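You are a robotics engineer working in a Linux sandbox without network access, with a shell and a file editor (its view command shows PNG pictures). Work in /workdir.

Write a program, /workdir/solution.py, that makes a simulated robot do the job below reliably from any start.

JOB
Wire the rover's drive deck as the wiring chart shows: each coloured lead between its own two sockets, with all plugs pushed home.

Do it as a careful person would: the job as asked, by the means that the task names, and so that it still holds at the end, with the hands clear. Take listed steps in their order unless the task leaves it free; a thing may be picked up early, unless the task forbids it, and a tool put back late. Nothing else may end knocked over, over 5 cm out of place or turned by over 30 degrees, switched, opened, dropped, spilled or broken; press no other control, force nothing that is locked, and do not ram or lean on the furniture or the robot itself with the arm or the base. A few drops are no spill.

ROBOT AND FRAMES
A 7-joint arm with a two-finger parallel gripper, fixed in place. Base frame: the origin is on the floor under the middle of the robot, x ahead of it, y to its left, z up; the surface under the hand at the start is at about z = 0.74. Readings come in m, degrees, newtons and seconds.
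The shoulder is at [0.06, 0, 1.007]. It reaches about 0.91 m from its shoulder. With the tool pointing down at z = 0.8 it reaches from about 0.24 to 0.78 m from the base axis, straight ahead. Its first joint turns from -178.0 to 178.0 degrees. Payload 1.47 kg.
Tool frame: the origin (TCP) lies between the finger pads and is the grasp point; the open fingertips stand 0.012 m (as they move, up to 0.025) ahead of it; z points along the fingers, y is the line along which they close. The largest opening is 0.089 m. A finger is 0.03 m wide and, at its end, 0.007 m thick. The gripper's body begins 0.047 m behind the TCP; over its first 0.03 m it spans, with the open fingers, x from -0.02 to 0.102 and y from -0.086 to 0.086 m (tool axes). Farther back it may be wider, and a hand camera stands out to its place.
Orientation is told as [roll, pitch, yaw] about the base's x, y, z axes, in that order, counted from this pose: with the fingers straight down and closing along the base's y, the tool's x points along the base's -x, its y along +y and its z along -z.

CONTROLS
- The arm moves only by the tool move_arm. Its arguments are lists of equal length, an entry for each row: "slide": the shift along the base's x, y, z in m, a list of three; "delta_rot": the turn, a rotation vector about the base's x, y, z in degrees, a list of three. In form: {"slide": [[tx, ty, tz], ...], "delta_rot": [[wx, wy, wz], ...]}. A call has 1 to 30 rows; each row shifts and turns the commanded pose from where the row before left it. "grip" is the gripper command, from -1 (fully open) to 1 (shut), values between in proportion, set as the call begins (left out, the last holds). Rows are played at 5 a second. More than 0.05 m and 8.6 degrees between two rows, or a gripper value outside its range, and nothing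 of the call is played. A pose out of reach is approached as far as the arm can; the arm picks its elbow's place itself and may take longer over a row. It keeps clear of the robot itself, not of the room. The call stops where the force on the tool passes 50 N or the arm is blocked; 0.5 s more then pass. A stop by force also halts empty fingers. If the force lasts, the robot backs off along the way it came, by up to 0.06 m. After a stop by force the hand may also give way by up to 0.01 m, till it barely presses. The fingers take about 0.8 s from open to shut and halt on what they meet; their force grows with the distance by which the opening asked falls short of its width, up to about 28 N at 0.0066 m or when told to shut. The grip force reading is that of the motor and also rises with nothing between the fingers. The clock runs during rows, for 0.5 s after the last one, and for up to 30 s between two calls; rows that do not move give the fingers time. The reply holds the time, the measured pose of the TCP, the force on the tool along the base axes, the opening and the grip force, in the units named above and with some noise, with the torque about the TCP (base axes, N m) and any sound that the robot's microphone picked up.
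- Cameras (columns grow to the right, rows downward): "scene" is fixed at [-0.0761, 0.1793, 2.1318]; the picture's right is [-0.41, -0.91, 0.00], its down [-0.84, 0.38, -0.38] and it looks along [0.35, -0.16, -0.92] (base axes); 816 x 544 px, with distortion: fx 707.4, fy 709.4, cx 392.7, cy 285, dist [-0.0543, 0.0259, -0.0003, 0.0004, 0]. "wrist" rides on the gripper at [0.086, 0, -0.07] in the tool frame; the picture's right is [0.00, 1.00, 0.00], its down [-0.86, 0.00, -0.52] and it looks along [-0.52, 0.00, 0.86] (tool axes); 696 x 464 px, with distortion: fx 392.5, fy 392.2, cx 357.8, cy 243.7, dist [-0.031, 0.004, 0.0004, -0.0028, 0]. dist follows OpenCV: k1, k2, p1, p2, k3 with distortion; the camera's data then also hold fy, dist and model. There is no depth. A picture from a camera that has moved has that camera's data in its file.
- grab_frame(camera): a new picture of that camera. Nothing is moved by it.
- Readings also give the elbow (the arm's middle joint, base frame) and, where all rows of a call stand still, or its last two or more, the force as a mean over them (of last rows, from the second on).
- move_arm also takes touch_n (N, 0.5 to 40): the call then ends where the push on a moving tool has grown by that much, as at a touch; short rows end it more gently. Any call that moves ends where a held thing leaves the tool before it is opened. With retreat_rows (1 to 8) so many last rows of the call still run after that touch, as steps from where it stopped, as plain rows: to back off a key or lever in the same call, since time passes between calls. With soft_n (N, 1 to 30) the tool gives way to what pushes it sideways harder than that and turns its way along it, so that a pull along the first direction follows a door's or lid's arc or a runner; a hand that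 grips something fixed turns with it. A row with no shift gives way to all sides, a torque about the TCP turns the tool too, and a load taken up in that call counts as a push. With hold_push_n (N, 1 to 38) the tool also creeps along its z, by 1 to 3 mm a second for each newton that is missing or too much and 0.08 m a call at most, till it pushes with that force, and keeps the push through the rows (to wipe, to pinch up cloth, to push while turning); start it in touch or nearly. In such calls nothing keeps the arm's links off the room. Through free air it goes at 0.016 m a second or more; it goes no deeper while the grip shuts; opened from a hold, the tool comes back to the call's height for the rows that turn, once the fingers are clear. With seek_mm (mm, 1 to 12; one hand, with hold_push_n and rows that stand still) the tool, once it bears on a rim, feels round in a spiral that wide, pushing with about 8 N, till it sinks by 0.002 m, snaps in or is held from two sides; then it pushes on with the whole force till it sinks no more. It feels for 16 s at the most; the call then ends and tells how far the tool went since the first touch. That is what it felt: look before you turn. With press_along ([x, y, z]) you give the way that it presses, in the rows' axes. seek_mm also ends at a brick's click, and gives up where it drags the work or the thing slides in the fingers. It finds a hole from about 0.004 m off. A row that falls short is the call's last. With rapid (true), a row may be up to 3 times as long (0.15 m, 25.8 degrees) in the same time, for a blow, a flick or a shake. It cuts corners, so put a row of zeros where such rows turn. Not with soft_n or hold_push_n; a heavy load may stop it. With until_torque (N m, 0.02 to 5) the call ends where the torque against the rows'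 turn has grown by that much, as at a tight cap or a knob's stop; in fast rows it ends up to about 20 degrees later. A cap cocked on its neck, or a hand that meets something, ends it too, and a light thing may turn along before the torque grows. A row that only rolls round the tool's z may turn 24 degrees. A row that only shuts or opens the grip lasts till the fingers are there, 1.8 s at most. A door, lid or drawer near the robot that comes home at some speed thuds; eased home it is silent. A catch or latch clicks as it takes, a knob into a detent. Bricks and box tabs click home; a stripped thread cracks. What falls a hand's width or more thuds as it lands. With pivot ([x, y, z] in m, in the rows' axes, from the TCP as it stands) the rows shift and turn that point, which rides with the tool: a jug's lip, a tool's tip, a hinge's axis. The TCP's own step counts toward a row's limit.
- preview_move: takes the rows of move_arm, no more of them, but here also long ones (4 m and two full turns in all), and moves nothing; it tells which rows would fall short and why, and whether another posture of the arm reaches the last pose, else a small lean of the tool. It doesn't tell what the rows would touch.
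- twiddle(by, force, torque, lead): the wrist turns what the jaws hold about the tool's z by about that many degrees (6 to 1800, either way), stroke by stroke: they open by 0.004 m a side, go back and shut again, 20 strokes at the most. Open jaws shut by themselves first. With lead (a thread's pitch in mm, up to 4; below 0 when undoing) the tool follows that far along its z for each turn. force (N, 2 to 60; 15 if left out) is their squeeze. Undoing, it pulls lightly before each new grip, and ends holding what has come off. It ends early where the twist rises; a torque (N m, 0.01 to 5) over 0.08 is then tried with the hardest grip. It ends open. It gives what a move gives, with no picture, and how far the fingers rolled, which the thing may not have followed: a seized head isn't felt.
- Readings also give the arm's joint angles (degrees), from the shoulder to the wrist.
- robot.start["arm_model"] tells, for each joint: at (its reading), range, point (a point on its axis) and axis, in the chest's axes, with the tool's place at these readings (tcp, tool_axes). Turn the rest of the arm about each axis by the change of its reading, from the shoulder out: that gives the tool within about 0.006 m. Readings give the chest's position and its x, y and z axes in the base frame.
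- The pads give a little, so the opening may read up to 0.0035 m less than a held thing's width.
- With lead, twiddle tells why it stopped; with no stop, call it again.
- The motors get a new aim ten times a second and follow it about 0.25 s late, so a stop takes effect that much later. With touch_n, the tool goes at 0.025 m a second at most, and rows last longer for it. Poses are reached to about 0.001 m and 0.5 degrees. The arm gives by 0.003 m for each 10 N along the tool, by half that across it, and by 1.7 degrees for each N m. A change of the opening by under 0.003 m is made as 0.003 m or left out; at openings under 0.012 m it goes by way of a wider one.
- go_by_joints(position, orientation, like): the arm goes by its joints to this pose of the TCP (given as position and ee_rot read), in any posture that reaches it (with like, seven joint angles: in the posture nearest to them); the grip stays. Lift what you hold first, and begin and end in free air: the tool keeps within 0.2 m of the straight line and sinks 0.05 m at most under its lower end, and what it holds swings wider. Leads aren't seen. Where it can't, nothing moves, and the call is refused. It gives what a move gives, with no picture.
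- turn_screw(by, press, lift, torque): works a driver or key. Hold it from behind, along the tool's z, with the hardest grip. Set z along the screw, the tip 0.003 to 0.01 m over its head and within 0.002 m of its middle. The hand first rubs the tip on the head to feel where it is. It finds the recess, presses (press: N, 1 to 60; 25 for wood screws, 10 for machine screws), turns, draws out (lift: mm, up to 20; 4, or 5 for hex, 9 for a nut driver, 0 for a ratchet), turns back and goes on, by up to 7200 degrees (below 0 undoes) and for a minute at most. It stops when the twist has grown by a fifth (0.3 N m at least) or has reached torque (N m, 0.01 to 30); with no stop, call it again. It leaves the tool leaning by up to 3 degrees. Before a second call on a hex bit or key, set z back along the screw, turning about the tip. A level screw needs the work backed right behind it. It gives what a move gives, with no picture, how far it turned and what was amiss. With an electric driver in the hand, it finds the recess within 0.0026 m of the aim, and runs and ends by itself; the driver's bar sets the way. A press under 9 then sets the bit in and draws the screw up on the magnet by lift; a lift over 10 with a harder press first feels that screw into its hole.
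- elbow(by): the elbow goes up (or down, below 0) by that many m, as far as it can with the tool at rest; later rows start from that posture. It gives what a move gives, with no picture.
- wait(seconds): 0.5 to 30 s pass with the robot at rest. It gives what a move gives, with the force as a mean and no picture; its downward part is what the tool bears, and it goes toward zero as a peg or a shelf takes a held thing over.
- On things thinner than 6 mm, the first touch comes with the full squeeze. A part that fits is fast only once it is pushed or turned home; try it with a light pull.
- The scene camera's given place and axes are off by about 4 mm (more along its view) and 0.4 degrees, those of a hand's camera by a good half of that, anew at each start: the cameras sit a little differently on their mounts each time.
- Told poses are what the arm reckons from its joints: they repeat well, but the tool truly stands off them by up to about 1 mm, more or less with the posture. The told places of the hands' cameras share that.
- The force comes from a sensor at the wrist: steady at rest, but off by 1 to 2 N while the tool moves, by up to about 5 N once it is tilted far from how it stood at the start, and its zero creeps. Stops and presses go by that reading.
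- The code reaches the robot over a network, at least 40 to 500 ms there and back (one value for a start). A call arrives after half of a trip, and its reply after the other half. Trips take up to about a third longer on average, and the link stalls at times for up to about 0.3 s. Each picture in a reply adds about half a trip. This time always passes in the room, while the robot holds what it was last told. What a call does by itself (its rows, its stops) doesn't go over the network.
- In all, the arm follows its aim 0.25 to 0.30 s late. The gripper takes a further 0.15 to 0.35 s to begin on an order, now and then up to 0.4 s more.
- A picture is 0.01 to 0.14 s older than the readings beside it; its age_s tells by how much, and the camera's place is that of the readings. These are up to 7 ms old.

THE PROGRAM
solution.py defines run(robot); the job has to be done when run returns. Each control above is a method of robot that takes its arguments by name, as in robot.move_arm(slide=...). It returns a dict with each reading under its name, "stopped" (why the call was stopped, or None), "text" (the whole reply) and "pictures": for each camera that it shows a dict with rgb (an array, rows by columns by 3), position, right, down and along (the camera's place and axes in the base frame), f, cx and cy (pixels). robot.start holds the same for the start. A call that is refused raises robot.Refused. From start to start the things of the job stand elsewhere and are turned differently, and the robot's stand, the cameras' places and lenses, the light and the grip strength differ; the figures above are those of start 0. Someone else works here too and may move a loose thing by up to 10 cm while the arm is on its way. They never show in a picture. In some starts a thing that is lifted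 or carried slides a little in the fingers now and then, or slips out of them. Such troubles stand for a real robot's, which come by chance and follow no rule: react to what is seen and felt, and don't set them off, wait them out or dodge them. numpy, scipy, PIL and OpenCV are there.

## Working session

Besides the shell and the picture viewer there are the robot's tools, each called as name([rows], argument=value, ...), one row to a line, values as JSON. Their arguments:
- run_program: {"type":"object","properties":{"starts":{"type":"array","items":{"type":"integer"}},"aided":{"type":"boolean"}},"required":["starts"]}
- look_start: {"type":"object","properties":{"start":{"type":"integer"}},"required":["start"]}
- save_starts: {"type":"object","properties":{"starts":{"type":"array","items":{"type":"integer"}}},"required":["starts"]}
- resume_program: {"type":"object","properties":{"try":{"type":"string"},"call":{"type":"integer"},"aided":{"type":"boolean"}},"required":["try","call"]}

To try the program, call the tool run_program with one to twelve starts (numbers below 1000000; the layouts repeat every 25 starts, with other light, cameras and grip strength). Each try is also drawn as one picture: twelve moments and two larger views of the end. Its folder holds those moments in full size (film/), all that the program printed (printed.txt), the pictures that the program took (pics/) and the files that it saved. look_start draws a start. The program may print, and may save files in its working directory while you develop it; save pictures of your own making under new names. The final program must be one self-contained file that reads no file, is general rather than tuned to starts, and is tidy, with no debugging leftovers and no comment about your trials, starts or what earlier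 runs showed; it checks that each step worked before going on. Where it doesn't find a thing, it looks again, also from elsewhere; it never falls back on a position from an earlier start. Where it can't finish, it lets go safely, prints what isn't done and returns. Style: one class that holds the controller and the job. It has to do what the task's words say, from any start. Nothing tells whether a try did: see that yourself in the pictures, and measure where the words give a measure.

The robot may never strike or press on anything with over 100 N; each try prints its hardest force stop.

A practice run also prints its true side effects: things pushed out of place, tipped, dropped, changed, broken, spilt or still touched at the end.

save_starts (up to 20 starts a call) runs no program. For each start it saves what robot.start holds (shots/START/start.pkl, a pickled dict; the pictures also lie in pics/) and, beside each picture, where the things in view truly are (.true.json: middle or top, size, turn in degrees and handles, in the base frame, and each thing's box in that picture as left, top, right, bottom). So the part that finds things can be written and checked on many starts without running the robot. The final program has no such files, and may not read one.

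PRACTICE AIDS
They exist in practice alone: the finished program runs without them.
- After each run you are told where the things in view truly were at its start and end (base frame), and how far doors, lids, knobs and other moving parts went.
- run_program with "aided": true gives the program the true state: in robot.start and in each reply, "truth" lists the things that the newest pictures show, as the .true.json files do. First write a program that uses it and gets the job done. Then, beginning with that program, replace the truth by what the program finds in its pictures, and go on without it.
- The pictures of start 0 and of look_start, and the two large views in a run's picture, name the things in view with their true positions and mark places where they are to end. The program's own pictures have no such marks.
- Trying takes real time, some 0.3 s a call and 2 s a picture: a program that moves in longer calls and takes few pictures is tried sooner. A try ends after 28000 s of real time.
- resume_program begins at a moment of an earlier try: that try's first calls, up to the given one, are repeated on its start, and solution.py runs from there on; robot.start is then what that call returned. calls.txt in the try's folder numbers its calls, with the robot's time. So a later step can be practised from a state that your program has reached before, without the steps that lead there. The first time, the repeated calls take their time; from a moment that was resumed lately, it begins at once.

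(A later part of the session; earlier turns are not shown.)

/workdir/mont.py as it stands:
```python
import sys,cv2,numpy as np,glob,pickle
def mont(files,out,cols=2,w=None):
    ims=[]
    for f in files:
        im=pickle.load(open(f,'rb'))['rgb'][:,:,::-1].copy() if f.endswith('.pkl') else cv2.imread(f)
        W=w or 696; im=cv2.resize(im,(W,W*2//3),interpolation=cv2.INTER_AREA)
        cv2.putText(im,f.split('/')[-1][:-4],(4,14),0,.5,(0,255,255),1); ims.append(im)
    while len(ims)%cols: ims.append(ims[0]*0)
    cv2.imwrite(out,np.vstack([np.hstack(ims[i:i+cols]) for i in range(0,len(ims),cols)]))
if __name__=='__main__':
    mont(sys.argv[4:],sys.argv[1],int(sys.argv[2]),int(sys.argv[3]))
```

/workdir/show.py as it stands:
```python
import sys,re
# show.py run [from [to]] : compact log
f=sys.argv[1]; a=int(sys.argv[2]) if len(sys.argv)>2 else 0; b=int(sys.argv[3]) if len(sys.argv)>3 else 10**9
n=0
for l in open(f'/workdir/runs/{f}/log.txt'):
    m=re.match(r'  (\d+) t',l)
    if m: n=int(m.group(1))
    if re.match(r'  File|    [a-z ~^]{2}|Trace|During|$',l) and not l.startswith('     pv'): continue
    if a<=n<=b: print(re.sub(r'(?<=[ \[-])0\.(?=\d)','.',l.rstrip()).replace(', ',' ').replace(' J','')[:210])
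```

View /workdir/v/a.png

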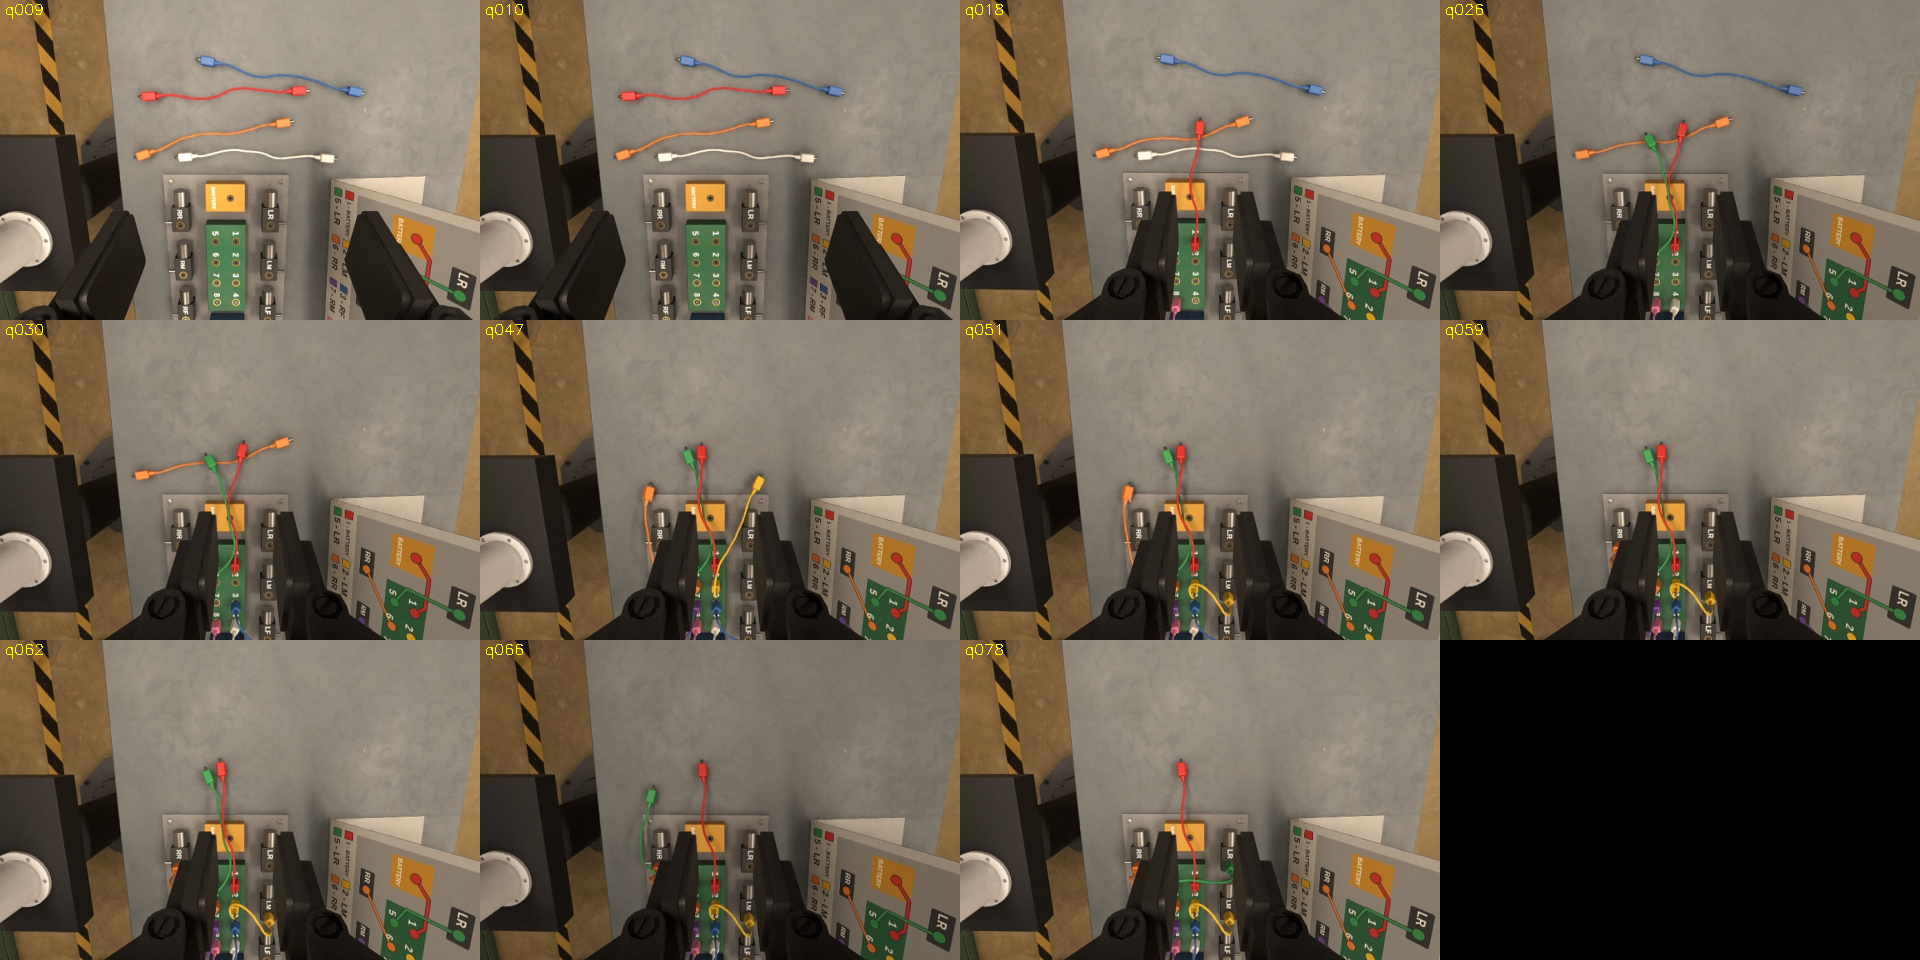

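```bash
cd /workdir && python3 show.py 021_start14 170 200 | cut -c1-200; python3 show.py 021_start14 377 440 | grep -v "^  [0-9]" | cut -c1-200;  python3 show.py 021_start5 71 87 | cut -c1-200; python3 mont.py v/a.png 3 620 runs/021_start14/q03[123].png runs/021_start14/q06[678].png runs/021_start5/q01[89].png runs/021_start5/q020.png
```

```text
  170 t301 mo6  [.4171 -.0117 1.0117] [84.1 -14.9] F [.2 -.4 -.5] M [.04 .03 .0] .026 .1
wire_end [orange] call 170
take [orange] call 170
  171 t304 go0  [.4338 .2688 1.1676] [89.8 18.0] F [.4 -.5 .0] M [.07 .06 .03] .026 .0 [40 -10 -11 98 14 83 -61]
   pic 31
 find_plugs -> [[[.6127 .3308 .7473 8.4 -.0078 .0008] [.3478 .2691 .7473 200.3 .0170 -.0028]] shot]
  175 t310 mo20 grip=0.4151 [.3235 .3889 .9068] [-159.7 41.9] F [-.1 .0 -.3] M [-.01 .02 .01] .026 .1 [47 35 -1 82 18 102 -156]
   pic 32
   refit True [.3494 .2702 .7512 200.5 6.3 -3.4] .2s
  178 t312 mo5 grip=0.4151 [.3825 .2817 .8391] [-159.4 53.8] F [.1 -.3 -.1] M [.01 .04 -.02] .026 .0
   pic 33
   refit True [.3502 .2693 .7473 200.2 .2817 .0094] .6s
  181 t314 mo3 grip=0.4151 [.3778 .2807 .7928] [-160.0 59.7] F [.1 -.2 .1] M [.03 .0 -.02] .026 .0
  182 t316 mo3 touc=8 [.3690 .2748 .7703] [-160.1 59.6] F [-.3 -1.2 1.3] M [.06 -.04 -.07] .026 .2  stopped in row 3: the force on the tool changed by as much as was asked; the commanded pose now lies
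  183 t317 mo1 grip=0.4151 [.3691 .2748 .7703] [-160.0 59.6] F [-.1 -.5 .6] M [.01 .01 -.02] .026 .5
  184 t318 mo3  [.3923 .2846 .8312] [-160.1 59.5] F [.3 -.3 -.1] M [.03 .05 -.03] .026 .0
take !! the fingers did not close on the plug
wire_end !! the fingers did not close on the plug
wire_end [orange] call 184
take [orange] call 184
  185 t320 mo7  [.3924 .2850 1.0120] [-160.0 30.5] F [.1 -.1 -.3] M [.02 .03 .0] .026 .1
  186 t323 go0  [.4335 .2698 1.1692] [90.0 18.1] F [.1 .0 -.2] M [.02 .01 -.01] .026 .0 [35 -9 -6 98 15 83 -62]
   pic 34
 find_plugs -> [[[.6125 .3308 .7473 8.2 -.0090 .0008] [.3468 .2688 .7473 199.1 .0180 -.0028]] shot]
  190 t328 mo20 grip=0.4151 [.3260 .3886 .9051] [-160.6 41.9] F [-.1 -.2 .0] M [.02 .0 .01] .026 .1 [46 35 0 82 18 102 -156]
   pic 35
   refit True [.3489 .2690 .7473 198.5 .2182 -.0006] .4s
  193 t330 mo5 grip=0.4151 [.3913 .2831 .8305] [-161.7 59.6] F [.1 -.2 -.2] M [.01 .04 .0] .026 .0
   pic 36
   refit True [.3496 .2693 .7473 199.2 .2557 .0076] .6s
  196 t332 mo3 grip=0.4151 [.3771 .2798 .7937] [-160.7 60.1] F [-.1 -.3 -.1] M [.02 .0 .0] .026 .0
  197 t334 mo3 touc=8 [.3695 .2751 .7700] [-160.7 59.3] F [.0 -.6 2.1] M [-.03 -.02 .02] .026 .2  stopped in row 3: the force on the tool changed by as much as was asked; the commanded pose now lies o
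  198 t335 mo1 grip=0.4151 [.3695 .2751 .7700] [-160.8 59.4] F [-.2 -.3 1.7] M [-.06 -.01 .05] .026 .8
  199 t336 mo3  [.3917 .2843 .8301] [-160.8 59.7] F [.2 -.2 -.2] M [.0 .04 -.01] .026 .0
take !! the fingers did not close on the plug
wire_end !! the fingers did not close on the plug
wire_end [orange] call 199
take [orange] call 199
  200 t338 mo7  [.3912 .2844 1.0117] [-160.9 29.9] F [.3 -.2 -.2] M [.04 .06 -.01] .026 .0
wire_end [orange] call 377
take [orange] call 377
   pic 66
 find_plugs -> [[[.6113 .3300 .7473 13.9 -.0122 -.0001] [.3453 .2729 .7473 194.5 .0190 -.0020]] shot]
   pic 67
   refit True [.6125 .3300 .7472 13.7 -.0291 .0001] .3s
take !! the plug is out of reach
wire_end !! the plug is out of reach
wire_end [orange] call 383
take [orange] call 383
   pic 68
 find_plugs -> [[[.6111 .3301 .7473 13.8 -.0081 .0000] [.3450 .2730 .7473 195.2 .0211 -.0018]] shot]
   pic 69
   refit True [.3469 .2740 .7515 195.6 6.8 -2.6] .2s
   pic 70
   refit True [.3477 .2729 .7473 194.9 .2738 .0101] .7s
take !! the fingers did not close on the plug
wire_end !! the fingers did not close on the plug
wire_end [orange] call 398
take [orange] call 398
   pic 71
 find_plugs -> [[[.6119 .3304 .7473 13.6 -.0111 -.0000] [.3451 .2735 .7473 194.8 .0208 -.0019]] shot]
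   pic 72
   refit True [.6131 .3305 .7472 13.6 -.0459 -.0007] .3s
take !! the plug is out of reach
wire_end !! the plug is out of reach
wire_end [orange] call 405
take [orange] call 405
   pic 73
 find_plugs -> [[[.6116 .3303 .7473 13.6 -.0098 .0000] [.3448 .2737 .7473 194.8 .0168 -.0019]] shot]
   pic 74
   refit True [.3463 .2735 .7473 194.6 .2013 -.0001] .4s
   pic 75
   refit True [.3472 .2736 .7473 195.0 .2261 .0049] .5s
take !! the fingers did not close on the plug
wire_end !! the fingers did not close on the plug
wire_end [orange] call 420
take [orange] call 420
   pic 76
 find_plugs -> [[[.6132 .3302 .7473 13.7 -.0164 -.0000] [.3465 .2741 .7473 194.1 .0189 -.0015]] shot]
   pic 77
   refit True [.6136 .3305 .7472 13.8 -.0864 -.0015] .2s
take !! the plug is out of reach
wire_end !! the plug is out of reach
wire_end [orange] call 427
take [orange] call 427
   pic 78
 find_plugs -> [[[.6120 .3304 .7473 13.6 -.0070 .0001] [.3450 .2743 .7473 194.0 .0163 -.0019]] shot]
   pic 79
   refit True [.3465 .2752 .7515 194.9 6.3 -2.6] .2s
   pic 80
   refit True [.3473 .2739 .7473 194.4 .2700 .0094] .5s
  71 t110 mo6  [.4704 -.0603 1.0115] [108.4 -14.9] F [.0 .1 -.7] M [-.03 .02 .01] .0259 .1
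wire_end [white] call 71
take [white] call 71
  72 t112 go0  [.5363 .2708 1.1682] [90.1 18.0] F [.0 .0 -.6] M [.0 .02 -.01] .0259 .1 [5 11 20 75 13 87 -65]
   pic 18
 find_plugs -> [[[.3685 .2102 .7518 192.7 27.9 11.5] [.6393 .2343 .7546 354.3 36.8 -13.2]] shot]
  77 t117 mo18 grip=0.4151 [.3499 .3292 .9170] [-167.5 32.1] F [.0 -.5 -.7] M [.05 .05 -.04] .0259 .0 [13 22 32 101 5 87 -148]
   pic 19
   refit True [.3676 .2094 .7494 189.6 8.2 21.8] 1.4s err [1.6 .6 1.6] yaw 5 true dip 0
  80 t120 mo5 grip=0.3715 [.4001 .2138 .8376] [-170.4 51.7] F [-.6 -.3 -.6] M [.02 .02 -.02] .0288 .0
   pic 20
   refit True [.3670 .2098 .7472 184.1 .0489 .0086] 3.0s err [ 1.   .9 -.8] yaw -1 true dip 0
  83 t125 mo4 grip=0.4151 [.3812 .2116 .7990] [-175.9 40.1] F [-.5 -.4 -.3] M [.05 -.01 -.04] .0259 .2
  84 t127 mo3 touc=8 [.3811 .2108 .7744] [-175.9 40.2] F [-.9 -1.0 1.0] M [.0 .0 -.04] .0259 .1  stopped in row 3: the force on the tool changed by as much as was asked; the commanded pose now lies on
  85 t128 mo1 grip=0.4151 [.3811 .2110 .7744] [-175.9 40.1] F [-.6 -.7 .1] M [.03 -.01 -.04] .0259 .1
  86 t129 mo3  [.3828 .2109 .8383] [-175.9 40.1] F [-.5 -.1 -.6] M [.02 .01 -.01] .0259 .0
take !! the fingers did not close on the plug
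wire_end !! the fingers did not close on the plug
wire_end [white] call 86
take [white] call 86
  87 t131 mo6  [.3828 .2103 1.0118] [-176.0 29.9] F [-.3 -.2 -.4] M [.02 .0 -.01] .0259 .1
```

View /workdir/v/a.png

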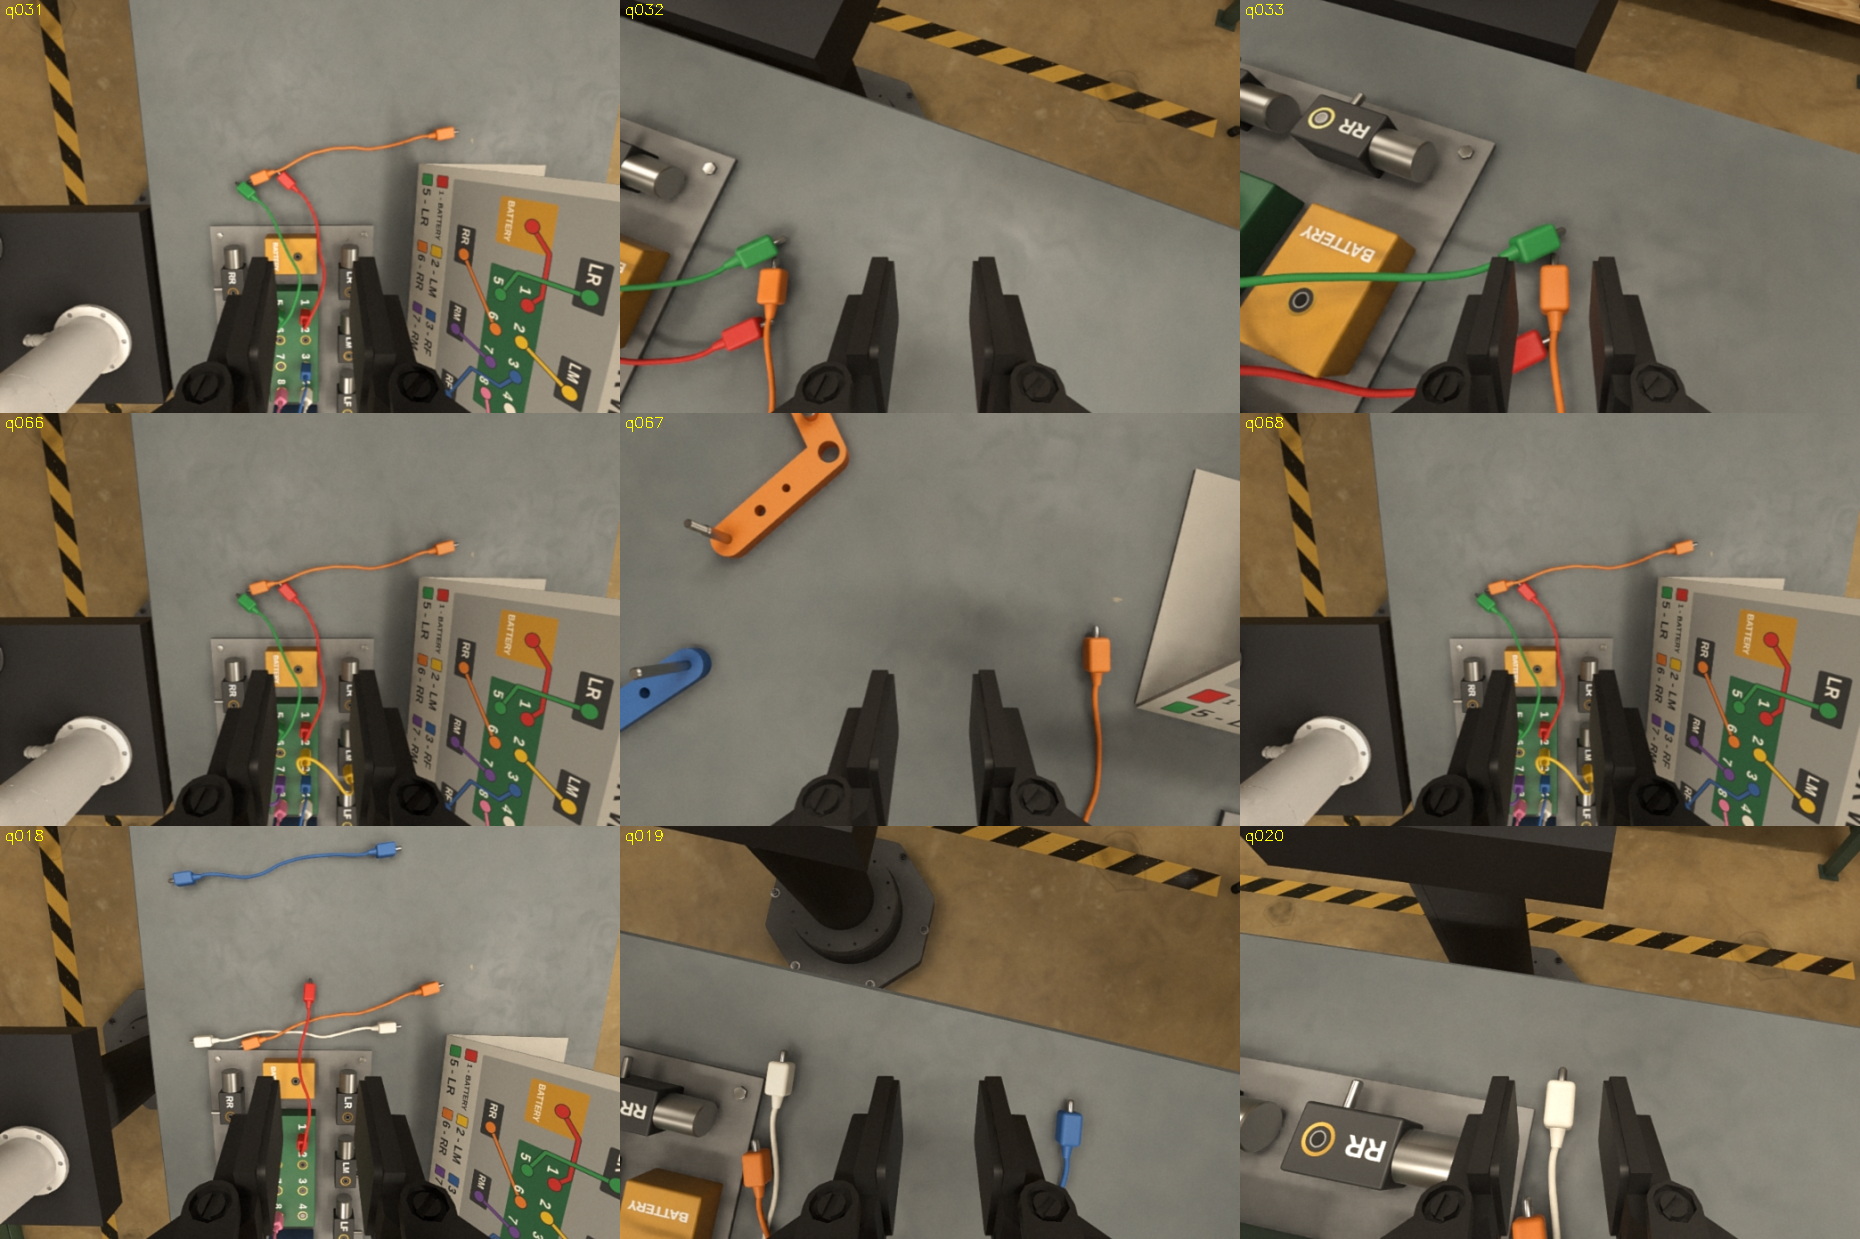

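```bash
cd /workdir && python3 show.py 021_start2 561 660 | grep -v "^  [0-9]" | cut -c1-200 | uniq -c;  python3 show.py 021_start5 490 650 | grep -v "^  [0-9]" | cut -c1-200 | uniq -c
```

```text
      1    pic 91
      1 wire_end [purple] call 562
      1 take [purple] call 562
      1    pic 92
      1    pic 93
      1    pic 94
      1  find_plugs -> [[[.3438 -.0890 .7542 131.6 32.0 4.0]] shot]
      1    pic 95
      1    refit False [.3394 -.0987 .7627 235.8 114.1 -1.3682] 2.6s
      1 take !! the plug is out of reach
      1 wire_end !! the plug is out of reach
      1 wire_end [purple] call 571
      1 take [purple] call 571
      1    pic 96
      1    pic 97
      1    pic 98
      1    pic 99
      1  find_plugs -> [[[.3421 -.0911 .7504 278.2 10.7 -4.9]] shot]
      1    pic 100
      1    refit True [.3594 -.1014 .8158 133.5 54.1 6.2] 1.4s
      1    pic 101
      1    refit True [.3430 -.0969 .7732 81.6 -4.0 8.6] 2.7s
      1 take !! the plug is out of reach
      1 wire_end !! the plug is out of reach
      1 wire_end [purple] call 586
      1 unplug [7] call 586
      1 disentangle [] call 592
      1 bring_first [7] call 593
      1  lay_ways -> [-102.3 -106.3 -98.3 -110.3]
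      1 plug_in [7] call 596
      1    pic 102 believed [-4.   0.  21.5] a0 off-vertical 4
      1 set_in [[.3757 -.1292 .7730] 127.5 4.0] call 597
      1 feel_tip [.7730] call 601
      1    peek after feel
      1    pic 103 believed [-2.8  1.2 17.5] a-3 off-vertical 2
      1  set_in -> False
      1 set_in [[.3757 -.1292 .7730] 127.5 4.0] call 609
      1 rock_home [127.5 14] call 612
      1  set_in -> True
      1 disentangle [] call 621
      1 wire_end [purple] call 633
      1 take [purple] call 633
      1    pic 104
      1  find_plugs -> [[[.2978 -.2465 .7484 293.1 -.0007 .0012]] shot]
      1    pic 105
      1    refit True [.3034 -.2519 .7670 300.4 7.8 -22.3] .4s
      1 take !! the plug is out of reach
      1 wire_end !! the plug is out of reach
      1 wire_end [purple] call 638
      1 take [purple] call 638
      1    pic 106
      1  find_plugs -> [[[.2996 -.2489 .7565 123.6 39.4 10.6]] shot]
      1    pic 107
      1    refit True [.3015 -.2510 .7625 288.1 40.2 -23.8] 1.1s
      1    pic 108
      1    refit True [.3010 -.2519 .7615 285.4 42.0 -30.9] .4s
      1 bring_second [RM 7] call 653
      1 plug_in [RM] call 655
      1    pic 109 believed [-3.9  0.  25.6] a44 off-vertical 14
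      1 set_in [[.3073 -.1115 .7724] -129.2 -29.8] call 656
      1 swivel [14.2 -129.2 [.3073 -.1115 .7724]] call 658
      1    pic 84
      1 wire_end [purple] call 491
      1 take [purple] call 491
      1    pic 85
      1    pic 86
      1    pic 87
      1  find_plugs -> [[[.4365 .1022 .7495 25.1 -11.5 5.5]] shot]
      1    pic 88
      1    refit True [.4401 .0984 .7601 48.3 28.8 -21.5] .8s
      1 take !! the plug is out of reach
      1 wire_end !! the plug is out of reach
      1 wire_end [purple] call 500
      1 take [purple] call 500
      1 disentangle [] call 500
      1    pic 89
      1    pic 90
      1    pic 91
      1  find_plugs -> [[[.4373 .0990 .7523 47.7 29.4 -13.3]] shot]
      1    pic 92
      1    refit True [.4399 .0989 .7598 47.9 29.2 -21.8] .2s
      1 take !! the plug is out of reach
      1 wire_end !! the plug is out of reach
      1 wire_end [purple] call 511
      1 unplug [7] call 511
      1 disentangle [] call 517
      1 bring_first [7] call 518
      1  lay_ways -> [-101.9 -105.9 -97.9 -109.9]
      1 plug_in [7] call 521
      1    pic 93 believed [-3.8  0.  21.5] a12 off-vertical 4
      1 set_in [[.4758 -.0287 .7716] 130.8 -8.2] call 522
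      1 rock_home [130.8 14] call 525
      1  set_in -> True
      1 disentangle [] call 529
      1 wire_end [purple] call 533
      1 take [purple] call 533
      1    pic 94
      1    pic 95
      1    pic 96
      1  find_plugs -> [[[.4209 -.1498 .7584 181.2 50.9 18.2]] shot]
      1    pic 97
      1    refit True [.4229 -.1488 .7638 315.0 64.5 -22.0] 1.6s
      1    pic 98
      1    refit True [.4227 -.1488 .7645 313.5 62.3 -17.9] .4s
      1 bring_second [RM 7] call 550
      1 plug_in [RM] call 552
      1    pic 99 believed [-6.4  0.  27.3] a30 off-vertical 4
      1 set_in [[.4079 -.0110 .7718] 133.1 -26.2] call 553
      1 rock_home [133.1 15] call 556
      1  set_in -> True
      1 disentangle [] call 561
      1 check_seats [] call 571
      1    pic 100
      1    pic 101
      1    pic 102
      1 check_seats [] call 577
      1    pic 103
      1    pic 104
      1    pic 105
      1 wire_end [purple] call 583
      1 take [purple] call 583
      1    pic 106
      1    pic 107
      1    pic 108
      1    pic 109
      1  find_plugs -> [[[.3976 -.0928 .7504 283.9 -12.1 -23.3]] shot]
      1    pic 110
      1 take !! the plug is not where it was
      1 wire_end !! the plug is not where it was
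      1 wire_end [purple] call 594
      1 take [purple] call 594
      1    pic 111
      1    pic 112
      1    pic 113
      1    pic 114
      1  find_plugs -> [[[.3979 -.0922 .7517 287.7 -19.8 -24.4]] shot]
      1    pic 115
      1 take !! the plug is not where it was
      1 wire_end !! the plug is not where it was
      1 wire_end [purple] call 606
      1 unplug [7] call 606
      1 disentangle [] call 613
      1 bring_first [7] call 614
      1  lay_ways -> [-109.9 -113.9 -105.9 -97.9]
      1 plug_in [7] call 617
      1    pic 116 believed [-3.8  0.  21.5] a12 off-vertical 4
      1 set_in [[.4756 -.0290 .7717] 130.9 -7.9] call 618
      1 rock_home [130.9 14] call 621
      1  set_in -> True
      1 disentangle [] call 625
      1 wire_end [purple] call 627
      1 take [purple] call 627
      1    pic 117
      1    pic 118
      1    pic 119
      1    pic 120
      1  find_plugs -> [[[.4276 -.0361 .7502 83.5 10.8 -18.0]] shot]
      1    pic 121
      1    refit True [.4319 -.0318 .7694 59.7 69.6 56.4] 2.1s
      1 take !! the plug is out of reach
      1 wire_end !! the plug is out of reach
      1 wire_end [purple] call 638
      1 take [purple] call 638
      1    pic 122
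      1    pic 123
      1    pic 124
      1    pic 125
      1  find_plugs -> [[[.4278 -.0368 .7500 82.5 10.0 -15.5]] shot]
      1    pic 126
      1    refit True [.4327 -.0323 .7690 98.4 45.2 -18.9] 1.8s
      1 take !! the plug is out of reach
      1 wire_end !! the plug is out of reach
      1 wire_end [purple] call 650
      1 unplug [7] call 650
```

```bash
cd /workdir && python3 mont.py v/a.png 3 620 runs/021_start2/q09[45].png runs/021_start2/q105.png runs/021_start5/q088.png runs/021_start5/q097.png runs/021_start5/q109.png runs/021_start5/q110.png runs/021_start5/q12[01].png
```

```text
(no output)
```

View /workdir/v/a.png

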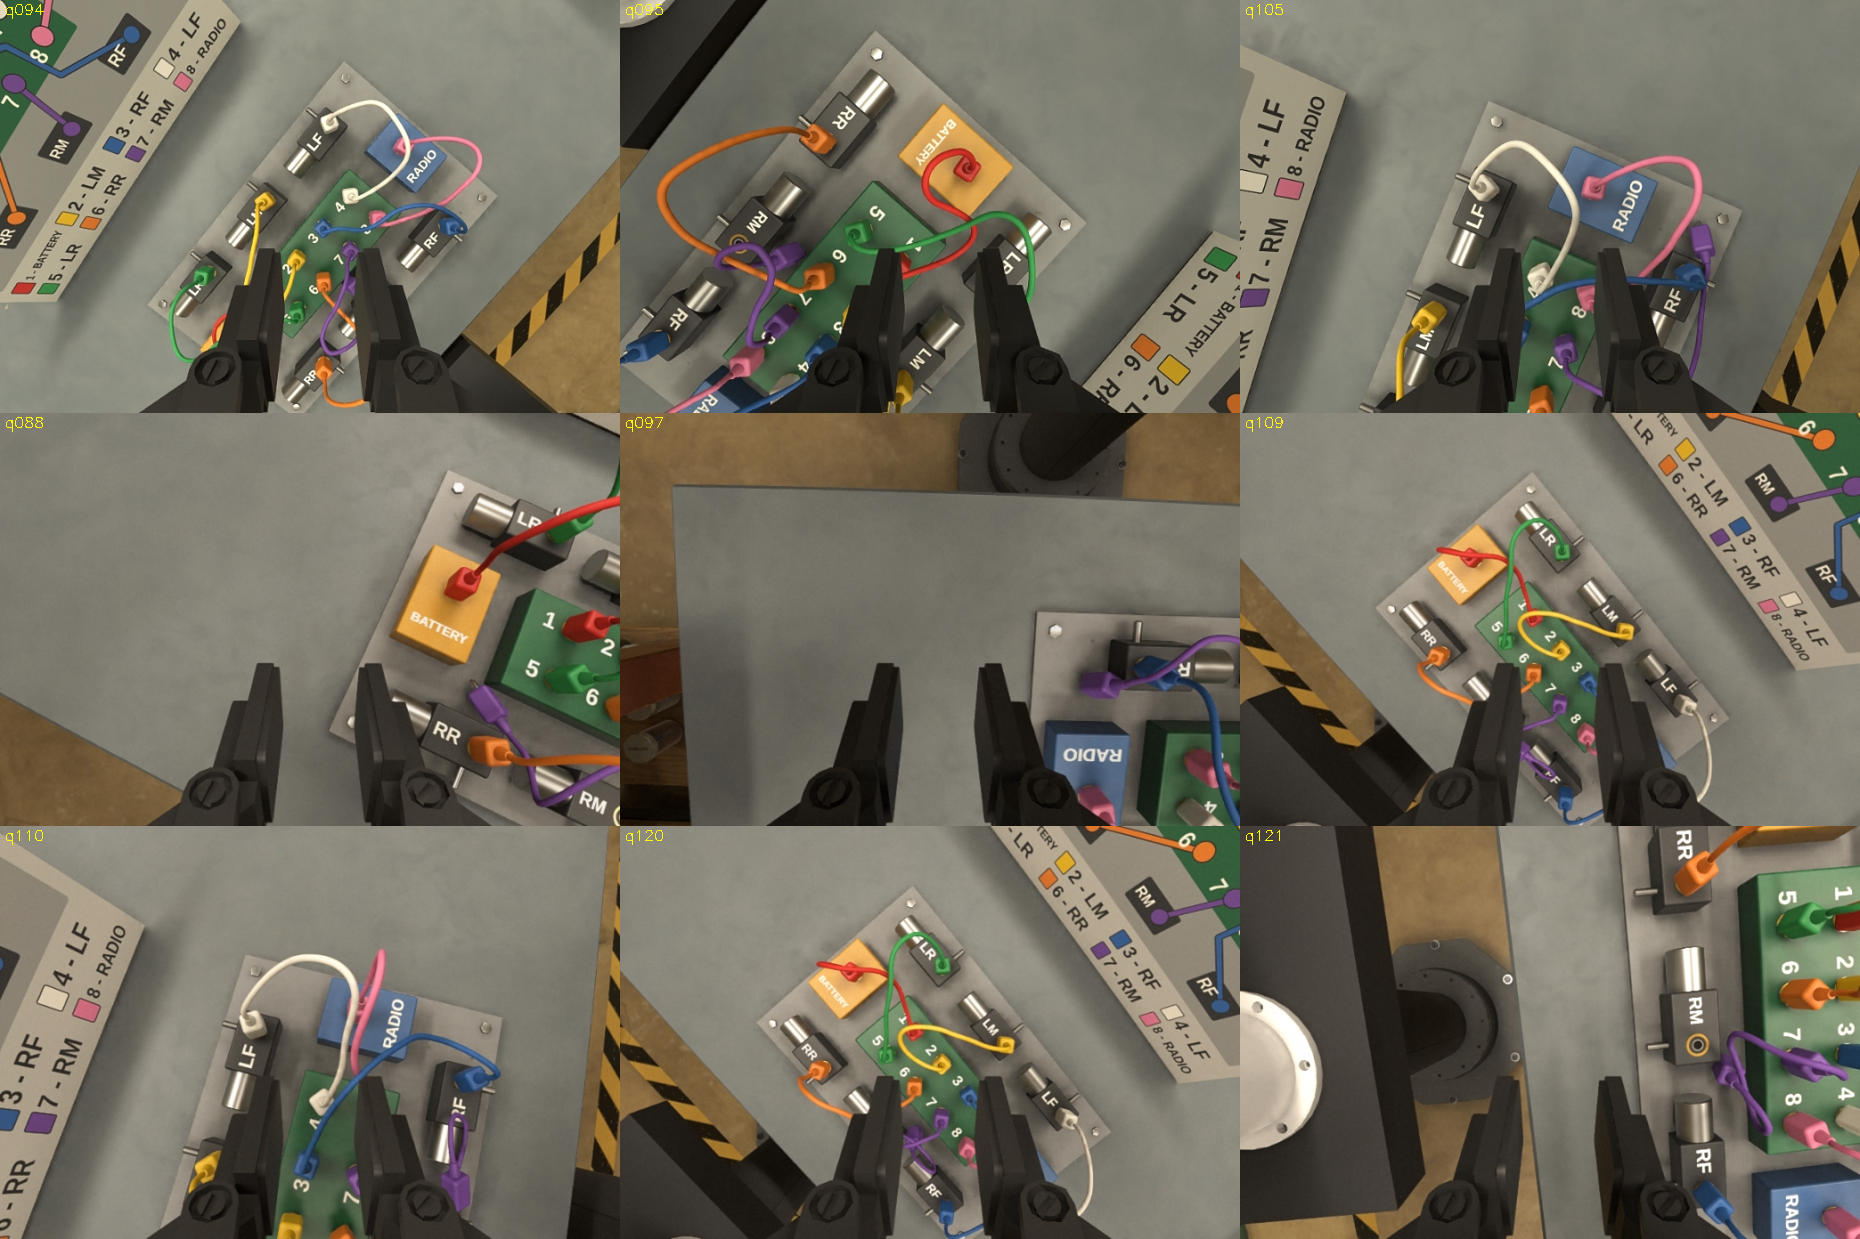

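```bash
cd /workdir && python3 show.py 021_start1 150 640 | cut -c1-220 | uniq -c | awk 'NR<45 || !/pv/' | head -90; python3 show.py 021_start1 820 864 | cut -c1-220
```

```text
      1   150 t244 mo6  [.4176 -.1122 1.0116] [84.4 -15.1] F [.3 -.1 .4] M [.04 .05 -.02] .026 .0
      1 wire_end [orange] call 150
      1 take [orange] call 150
      1   151 t246 go0  [.4342 .1702 1.1688] [89.9 17.8] F [-.1 .4 .4] M [-.06 -.02 .01] .026 .0 [23 -16 -7 103 15 88 -74]
      1    pic 30
      1  find_plugs -> [[[.4961 .1366 .7489 12.8 8.9 -2.3] [.2265 .1119 .7473 174.0 -.0110 .0017]] shot]
      1   156 t251 mo16 grip=0.4151 [.4541 .2494 .9099] [12.9 42.0] F [-2.4 1.1 2.4] M [-.18 -.04 -.15] .026 .0 [-32 -21 62 155 -37 -6 60]
      1    pic 31
      1    refit True [.4966 .1370 .7473 15.2 .0137 -.0010] .3s err [-1.3  .7 -.7] yaw -2 true dip 0
      1   159 t253 mo5 grip=0.4151 [.4588 .1270 .8325] [15.4 56.2] F [-3.4 1.1 3.1] M [-.22 .08 -.22] .026 .1
      1    pic 32
      1    refit True [.4971 .1374 .7473 15.5 .0475 .0028] .5s err [-.9  1.2 -.7] yaw -1 true dip 0
      1   162 t255 mo3 grip=0.4151 [.4714 .1302 .7951] [15.5 55.9] F [-3.7 1.1 3.2] M [-.22 .07 -.23] .026 .0
      1   163 t257 mo3 touc=8 [.4807 .1325 .7667] [15.5 56.2] F [-3.3 1.2 3.0] M [-.22 .07 -.24] .026 .0
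      1   164 t258 mo1 grip=1.0000 [.4807 .1324 .7668] [15.4 56.2] F [-3.3 1.1 3.2] M [-.21 .07 -.23] .016 28.1
      1   165 t259 mo2  [.4798 .1327 .8057] [15.5 55.7] F [-3.4 .9 2.9] M [-.19 .08 -.2] .016 27.3
      1 bring_first [6] call 165
      1  lay_ways -> [109.6 105.6 101.6 113.6]
      1      pv would fall short: row 5 6 7 8 9 10 11 12 13 14 (row 5: joint 6 7 at its end (1 is at the shoulder); short by .019 m and 11.0 degrees; anoth
      1      pv would fall short: row 5 6 7 8 9 10 11 12 (row 5: joint 6 7 at its end (1 is at the shoulder); short by .012 m and 8.0 degrees; another postur
      1      pv would fall short: row 5 6 7 8 9 10 11 (row 5: joint 6 7 at its end (1 is at the shoulder); short by .01 m and 7.0 degrees; another posture of
      1      pv would fall short: row 5 6 7 8 9 10 11 12 13 14 (row 5: joint 6 7 at its end (1 is at the shoulder); short by .019 m and 11.0 degrees; anoth
      1      pv would fall short: row 5 6 7 8 9 10 11 12 (row 5: joint 6 7 at its end (1 is at the shoulder); short by .012 m and 8.0 degrees; another postur
      1      pv would fall short: row 5 6 7 8 9 10 11 (row 5: joint 6 7 at its end (1 is at the shoulder); short by .01 m and 7.0 degrees; another posture of
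      1      pv would fall short: row 5 6 7 8 9 10 11 12 13 14 15 16 17 18 19 20 21 (row 5: joint 6 7 at its end (1 is at the shoulder); short by .0
      1      pv would fall short: row 5 6 7 8 9 10 11 12 13 14 15 16 17 18 19 (row 5: joint 6 7 at its end (1 is at the shoulder); short by .012 m and
      1      pv would fall short: row 5 6 7 8 9 10 11 13 14 15 16 17 18 (row 5: joint 6 7 at its end (1 is at the shoulder); short by .01 m and 7.0 degr
      1      pv would fall short: row 5 6 7 8 9 10 11 12 13 14 (row 5: joint 6 7 at its end (1 is at the shoulder); short by .019 m and 11.0 degrees; anoth
      1      pv would fall short: row 5 6 7 8 9 10 11 12 (row 5: joint 6 7 at its end (1 is at the shoulder); short by .012 m and 8.0 degrees; another postur
      1      pv would fall short: row 5 6 7 8 9 10 11 (row 5: joint 6 7 at its end (1 is at the shoulder); short by .01 m and 7.0 degrees; another posture of
      1      pv would fall short: row 5 6 7 8 9 10 11 12 13 14 15 (row 5: joint 6 7 at its end (1 is at the shoulder); short by .019 m and 12.0 degrees; a
      1      pv would fall short: row 5 6 7 8 9 10 11 12 (row 5: joint 6 7 at its end (1 is at the shoulder); short by .013 m and 10.0 degrees; another postu
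      1      pv would fall short: row 5 6 7 8 9 10 11 (row 5: joint 6 7 at its end (1 is at the shoulder); short by .011 m and 9.0 degrees; another posture of
      1      pv would fall short: row 5 6 7 8 9 10 11 12 13 14 (row 5: joint 6 7 at its end (1 is at the shoulder); short by .019 m and 12.0 degrees; anoth
      1      pv would fall short: row 5 6 7 8 9 10 11 12 (row 5: joint 6 7 at its end (1 is at the shoulder); short by .013 m and 10.0 degrees; another postu
      1      pv would fall short: row 5 6 7 8 9 10 11 (row 5: joint 6 7 at its end (1 is at the shoulder); short by .011 m and 9.0 degrees; another posture of
      1      pv would fall short: row 5 6 7 8 9 10 11 12 13 14 15 16 17 18 19 20 21 (row 5: joint 6 7 at its end (1 is at the shoulder); short by .0
      1      pv would fall short: row 5 6 7 8 9 10 11 12 13 14 15 16 17 18 19 (row 5: joint 6 7 at its end (1 is at the shoulder); short by .013 m and
      1      pv would fall short: row 5 6 7 8 9 10 11 13 14 15 16 17 18 (row 5: joint 6 7 at its end (1 is at the shoulder); short by .011 m and 9.0 deg
      1      pv would fall short: row 5 6 7 8 9 10 11 12 13 14 15 (row 5: joint 6 7 at its end (1 is at the shoulder); short by .019 m and 12.0 degrees; a
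      1      pv would fall short: row 5 6 7 8 9 10 11 12 13 (row 5: joint 6 7 at its end (1 is at the shoulder); short by .013 m and 10.0 degrees; another p
      1      pv would fall short: row 5 6 7 8 9 10 11 (row 5: joint 6 7 at its end (1 is at the shoulder); short by .011 m and 9.0 degrees; another posture of
      1      pv would fall short: row 5 6 7 8 9 10 11 12 13 14 15 (row 5: joint 6 7 at its end (1 is at the shoulder); short by .019 m and 14.0 degrees; a
      1      pv would fall short: row 5 6 7 8 9 10 11 12 13 (row 5: joint 6 7 at its end (1 is at the shoulder); short by .013 m and 12.0 degrees; another p
      1 bring_first !! the socket is out of reach
      1 wire_end !! the socket is out of reach
      1 wire_end [orange] call 385
      1 bring_first [6] call 385
      1  lay_ways -> [109.6 105.6 101.6 113.6]
      1 bring_first !! the socket is out of reach
      1 wire_end !! the socket is out of reach
      1 wire_end [orange] call 605
      1 put_back [] call 605
      1   614 t303 mo1 grip=0.4151 [.4801 .1330 .8065] [15.5 55.7] F [-3.8 1.0 2.9] M [-.2 .02 -.22] .026 .0
      1   615 t304 mo3  [.4798 .1330 .8414] [15.5 55.7] F [-3.3 1.3 3.0] M [-.22 .07 -.24] .026 .1
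      1   616 t306 mo7  [.4799 .1323 1.0115] [15.4 30.3] F [-1.9 .6 1.7] M [-.13 -.12 -.08] .026 .0
      1 take [orange] call 616
      1   617 t311 go0  [.4347 .1698 1.1684] [90.0 17.9] F [-.1 .2 .4] M [-.05 -.02 .01] .026 .0 [23 -16 -7 103 15 88 -74]
      1    pic 33
      1  find_plugs -> [[[.2297 .1122 .7473 178.6 -.0125 .0019] [.5023 .1384 .7473 6.3 .0238 -.0005]] shot]
      1   622 t316 mo17 grip=0.4151 [.4710 .2560 .9072] [6.3 42.1] F [-2.6 .9 2.4] M [-.14 -.05 -.1] .026 .0 [-18 -8 48 144 -76 12 98]
      1    pic 34
      1    refit True [.5025 .1391 .7473 6.9 -.0183 -.0017] .2s err [-1.5  1.  -.7] yaw -2 true dip 0
      1   625 t318 mo5 grip=0.4151 [.4631 .1339 .8325] [7.1 56.0] F [-3.4 .9 3.0] M [-.14 .08 -.15] .026 .2
      1    pic 35
      1    refit True [.5029 .1394 .7473 7.3 -.0319 .0028] .6s err [-1.1  1.2 -.7] yaw -2 true dip 0
      1   628 t320 mo3 grip=0.4151 [.4759 .1365 .7951] [6.9 56.0] F [-3.5 1.2 3.4] M [-.18 .12 -.18] .026 .0
      1   629 t322 mo3 touc=8 [.4860 .1370 .7668] [7.5 56.0] F [-3.7 1.2 3.1] M [-.18 .06 -.19] .026 .1
      1   630 t324 mo1 grip=1.0000 [.4860 .1370 .7668] [7.6 56.0] F [-3.7 1.1 3.3] M [-.18 .07 -.19] .016 27.5
      1   631 t325 mo2  [.4849 .1362 .8061] [7.5 56.0] F [-3.8 1.2 2.8] M [-.17 .04 -.19] .016 28.1
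      1 bring_first [6] call 631
      1  lay_ways -> [109.6 105.6 101.6 113.6]
      1   633 t333 mo30  [.3577 -.0348 .9081] [-70.5 41.2] F [-.9 -.4 1.5] M [.18 -.02 .09] .016 27.9 [22 -31 -2 162 -50 61 121]
      1   634 t336 mo12  [.3867 -.0930 .8583] [-44.9 -29.9] F [1.0 -.2 -.4] M [.05 .13 .05] .016 27.9
      1 plug_in [6] call 634
      1    pic 36 believed [-6.1  0.  25.9] a34 off-vertical 4
      1 set_in [[.3742 -.0822 .7722] -44.9 -29.9] call 635
      1   636 t337 mo2  [.3851 -.0939 .8328] [-44.9 -29.9] F [.8 -.4 -.6] M [.08 .13 .03] .016 27.9
      1   637 t339 mo2 touc=6 [.3861 -.0939 .8175] [-45.0 -30.1] F [.9 -.2 -.5] M [.05 .12 .05] .016 27.9
      1   638 t356 mo3 hold=28 seek=6 soft=1 [.3871 -.0942 .8096] [-42.1 -30.4] F [.3 2.0 8.9] M [.19 .26 .04] .016 27.6  the tool went since the first touch: [.0008 .0001 -.0029]
      1   639 t358 mo6 hold=24 [.3878 -.0945 .8050] [-42.0 -31.3] F [-2.9 3.5 23.3] M [.44 .73 .04] .016 27.7  heard: snap
      1  set_in -> True
      1   640 t360 mo4 hold=2 soft=1 [.3868 -.0938 .8058] [-42.2 -29.5] F [2.6 -.9 2.9] M [.1 .35 .04] .016 28.1
  820 t653 mo4  [.4966 .0050 1.0118] [27.0 -15.0] F [.4 -.4 .5] M [.08 .05 -.03] .026 .1
wire_end [white] call 820
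take [white] call 820
  821 t655 go0  [.4346 -.3706 1.1688] [-89.8 17.9] F [-.1 .1 .9] M [.03 .01 .0] .026 .0 [-19 2 -20 86 -13 81 52]
   pic 65
 find_plugs -> [[[.4401 -.3673 .7491 312.0 9.6 4.5]] shot]
  824 t659 mo11 grip=0.4151 [.3401 -.4359 .9100] [-48.2 42.0] F [-1.7 .3 2.4] M [.13 .0 .1] .026 .1
   pic 66
   refit True [.4405 -.3674 .7502 314.3 18.4 6.8] 1.2s err [ .9  1.3 -.5] yaw 1 true dip 16
  827 t662 mo5 grip=0.4109 [.4292 -.3551 .8431] [-45.9 41.9] F [-1.9 -.1 2.5] M [.17 -.02 .14] .026 .1
   pic 67
   refit True [.4405 -.3676 .7519 314.2 14.6 22.5] .5s err [.8 1.1 1.1] yaw 1 true dip 16
  830 t664 mo3 grip=0.3703 [.4277 -.3556 .8039] [-45.5 45.3] F [-2.3 .1 2.7] M [.17 -.01 .16] .0293 .1
  831 t666 mo3 touc=8 [.4319 -.3576 .7741] [-46.0 45.4] F [-2.1 .0 2.9] M [.2 .01 .16] .0293 .1
  832 t667 mo1 grip=1.0000 [.4319 -.3576 .7741] [-46.0 45.4] F [-2.0 .4 2.7] M [.14 .0 .13] .016 28.0
  833 t668 mo2  [.4303 -.3572 .8147] [-46.0 45.2] F [-2.2 .0 2.5] M [.17 -.01 .15] .016 28.2
bring_second [LF 4] call 833
     pv would fall short: row 4 5 6 7 (row 4: joint 6 at its end (1 is at the shoulder); short by .042 m and 14.0 degrees; another posture of the arm reac
     pv would fall short: row 4 5 6 7 8 (row 4: joint 6 at its end (1 is at the shoulder); short by .006 m and 2.0 degrees; another posture of the arm re
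     pv would fall short: row 4 5 6 7 (row 4: joint 6 at its end (1 is at the shoulder); short by .039 m and 15.0 degrees; another posture of the arm reac
     pv would fall short: row 4 5 6 7 8 (row 4: joint 6 7 at its end (1 is at the shoulder); short by .005 m and 2.0 degrees; another posture of the arm
     pv would fall short: row 5 6 8 (row 5: joint 6 at its end (1 is at the shoulder); short by .03 m and 13.0 degrees; another posture of the arm reaches
     pv would fall short: row 5 6 7 8 9 (row 5: joint 6 7 at its end (1 is at the shoulder); short by .018 m and 10.0 degrees; another posture of the ar
     pv would fall short: row 5 6 7 8 9 (row 5: joint 6 7 at its end (1 is at the shoulder); short by .024 m and 14.0 degrees; another posture of the ar
  842 t673 mo15  [.4828 -.2376 .8601] [-87.6 -26.0] F [-.7 .4 .8] M [-.13 -.09 -.03] .016 28.3 [123 -65 -131 55 160 -86 -114]
plug_in [LF] call 842
   pic 68 believed [-6.1  0.  25.8] a30 off-vertical 4 | true [-7.5  .1 24.9] off-vertical 4 at [.482 -.22 .841]
set_in [[.4822 -.2215 .7722] -87.6 -26.0] call 843
  844 t674 mo2  [.4827 -.2363 .8335] [-87.6 -26.0] F [-.3 .2 .6] M [-.08 -.05 .0] .016 27.5
  845 t676 mo2 touc=6 [.4830 -.2364 .8184] [-87.6 -26.0] F [-.6 .1 .7] M [-.07 -.1 -.03] .016 27.9
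  846 t683 mo3 hold=28 seek=6 soft=1 [.4836 -.2405 .8040] [-87.5 -30.6] F [.0 -.2 1.4] M [.04 -.04 -.03] .016 27.9  the tool went since the first touch: [.0007 -.004 -.01] heard: snap stopped in row 3: it sank 
 set_in -> True
  847 t684 mo4 hold=2 soft=1 [.4836 -.2405 .8040] [-87.6 -30.5] F [-.2 .4 3.6] M [-.05 -.07 -.04] .016 27.6
  848 t686 mo1 grip=0.4151 [.4837 -.2406 .8029] [-87.5 -30.1] F [-.4 .2 1.0] M [-.1 -.06 -.01] .026 .1
  849 t687 mo3  [.4840 -.2407 .8380] [-87.6 -29.9] F [-.9 .3 .8] M [-.1 -.11 -.04] .026 .0
disentangle [] call 849
  850 t690 mo4 touc=4 [.4844 -.2412 .8972] [-87.6 -30.0] F [-.8 .2 .8] M [-.08 -.11 -.05] .026 .1  out of reach approached as far as the arm can: row 2 (row 2: joint 6 at its end (1 is at the shoulder); short b
  851 t693 mo3 touc=4 [.4821 -.2007 .8815] [-87.5 -30.1] F [-.6 .3 .7] M [-.1 -.09 -.03] .026 .1
  852 t694 mo3 touc=4 [.4827 -.2008 .8936] [-87.5 -30.1] F [-.7 -.6 .6] M [.0 -.1 -.03] .026 .0  stopped in row 1: the force on the tool changed by as much as was asked; the commanded pose now lies on the row's
  853 t697 mo3 touc=4 [.4803 -.1612 .8779] [-87.5 -30.1] F [-.5 -.7 -.6] M [-.08 -.08 .01] .026 .5
  854 t698 mo3 touc=4 [.4799 -.1615 .8816] [-87.5 -30.1] F [-1.0 -.8 -1.8] M [-.08 -.13 .0] .026 .1  stopped in row 1: the force on the tool changed by as much as was asked; the commanded pose now lies on the r
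  855 t702 mo3 touc=4 [.5158 -.1593 .8658] [-87.5 -30.1] F [-2.2 -.6 -1.1] M [-.07 -.13 -.01] .0265 .9  stopped in row 3: the force on the tool changed by as much as was asked; the commanded pose now lies on th
  856 t703 mo3 touc=4 [.5147 -.1599 .8684] [-87.6 -30.1] F [-2.8 -.8 -2.0] M [-.06 -.17 .0] .0265 1.2  stopped in row 1: the force on the tool changed by as much as was asked; the commanded pose now lies on the
  857 t707 mo4 touc=4 [.4360 -.1629 .8539] [-87.5 -30.1] F [.2 .2 .7] M [-.1 -.06 .0] .026 .0
  858 t709 mo3 touc=4 [.4363 -.1625 .8746] [-87.5 -30.1] F [.1 .0 .5] M [-.11 -.06 -.01] .026 .1  stopped in row 1: the force on the tool changed by as much as was asked; the commanded pose now lies on the row'
  859 t713 mo4 touc=4 [.4384 -.2227 .8593] [-87.5 -30.1] F [-.5 .8 .3] M [-.08 -.08 -.03] .026 .1
  860 t715 mo3 touc=4 [.4381 -.2225 .8923] [-87.5 -30.1] F [-.3 .9 -.7] M [-.05 -.05 -.01] .026 .0  stopped in row 2: the force on the tool changed by as much as was asked; the commanded pose now lies on the ro
  861 t720 mo4 touc=4 [.4353 -.1430 .8776] [-87.5 -30.1] F [-.3 .1 .3] M [-.05 -.06 -.02] .026 .5
  862 t726 mo28  [.4353 -.1425 1.0129] [-87.5 -30.0] F [-.6 .6 .5] M [-.11 -.08 -.03] .026 .2 [106 -49 -103 80 162 -89 -94]
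wire_end [pink] call 862
take [pink] call 862
  863 t732 go0  [.4342 -.3699 1.1686] [-90.0 17.8] F [-.4 .0 1.0] M [.04 -.03 .01] .026 .1 [-17 2 -22 86 -13 81 52]
   pic 69
 find_plugs -> [[[.2798 -.3692 .7473 260.9 -.0065 .0023]] shot]
```

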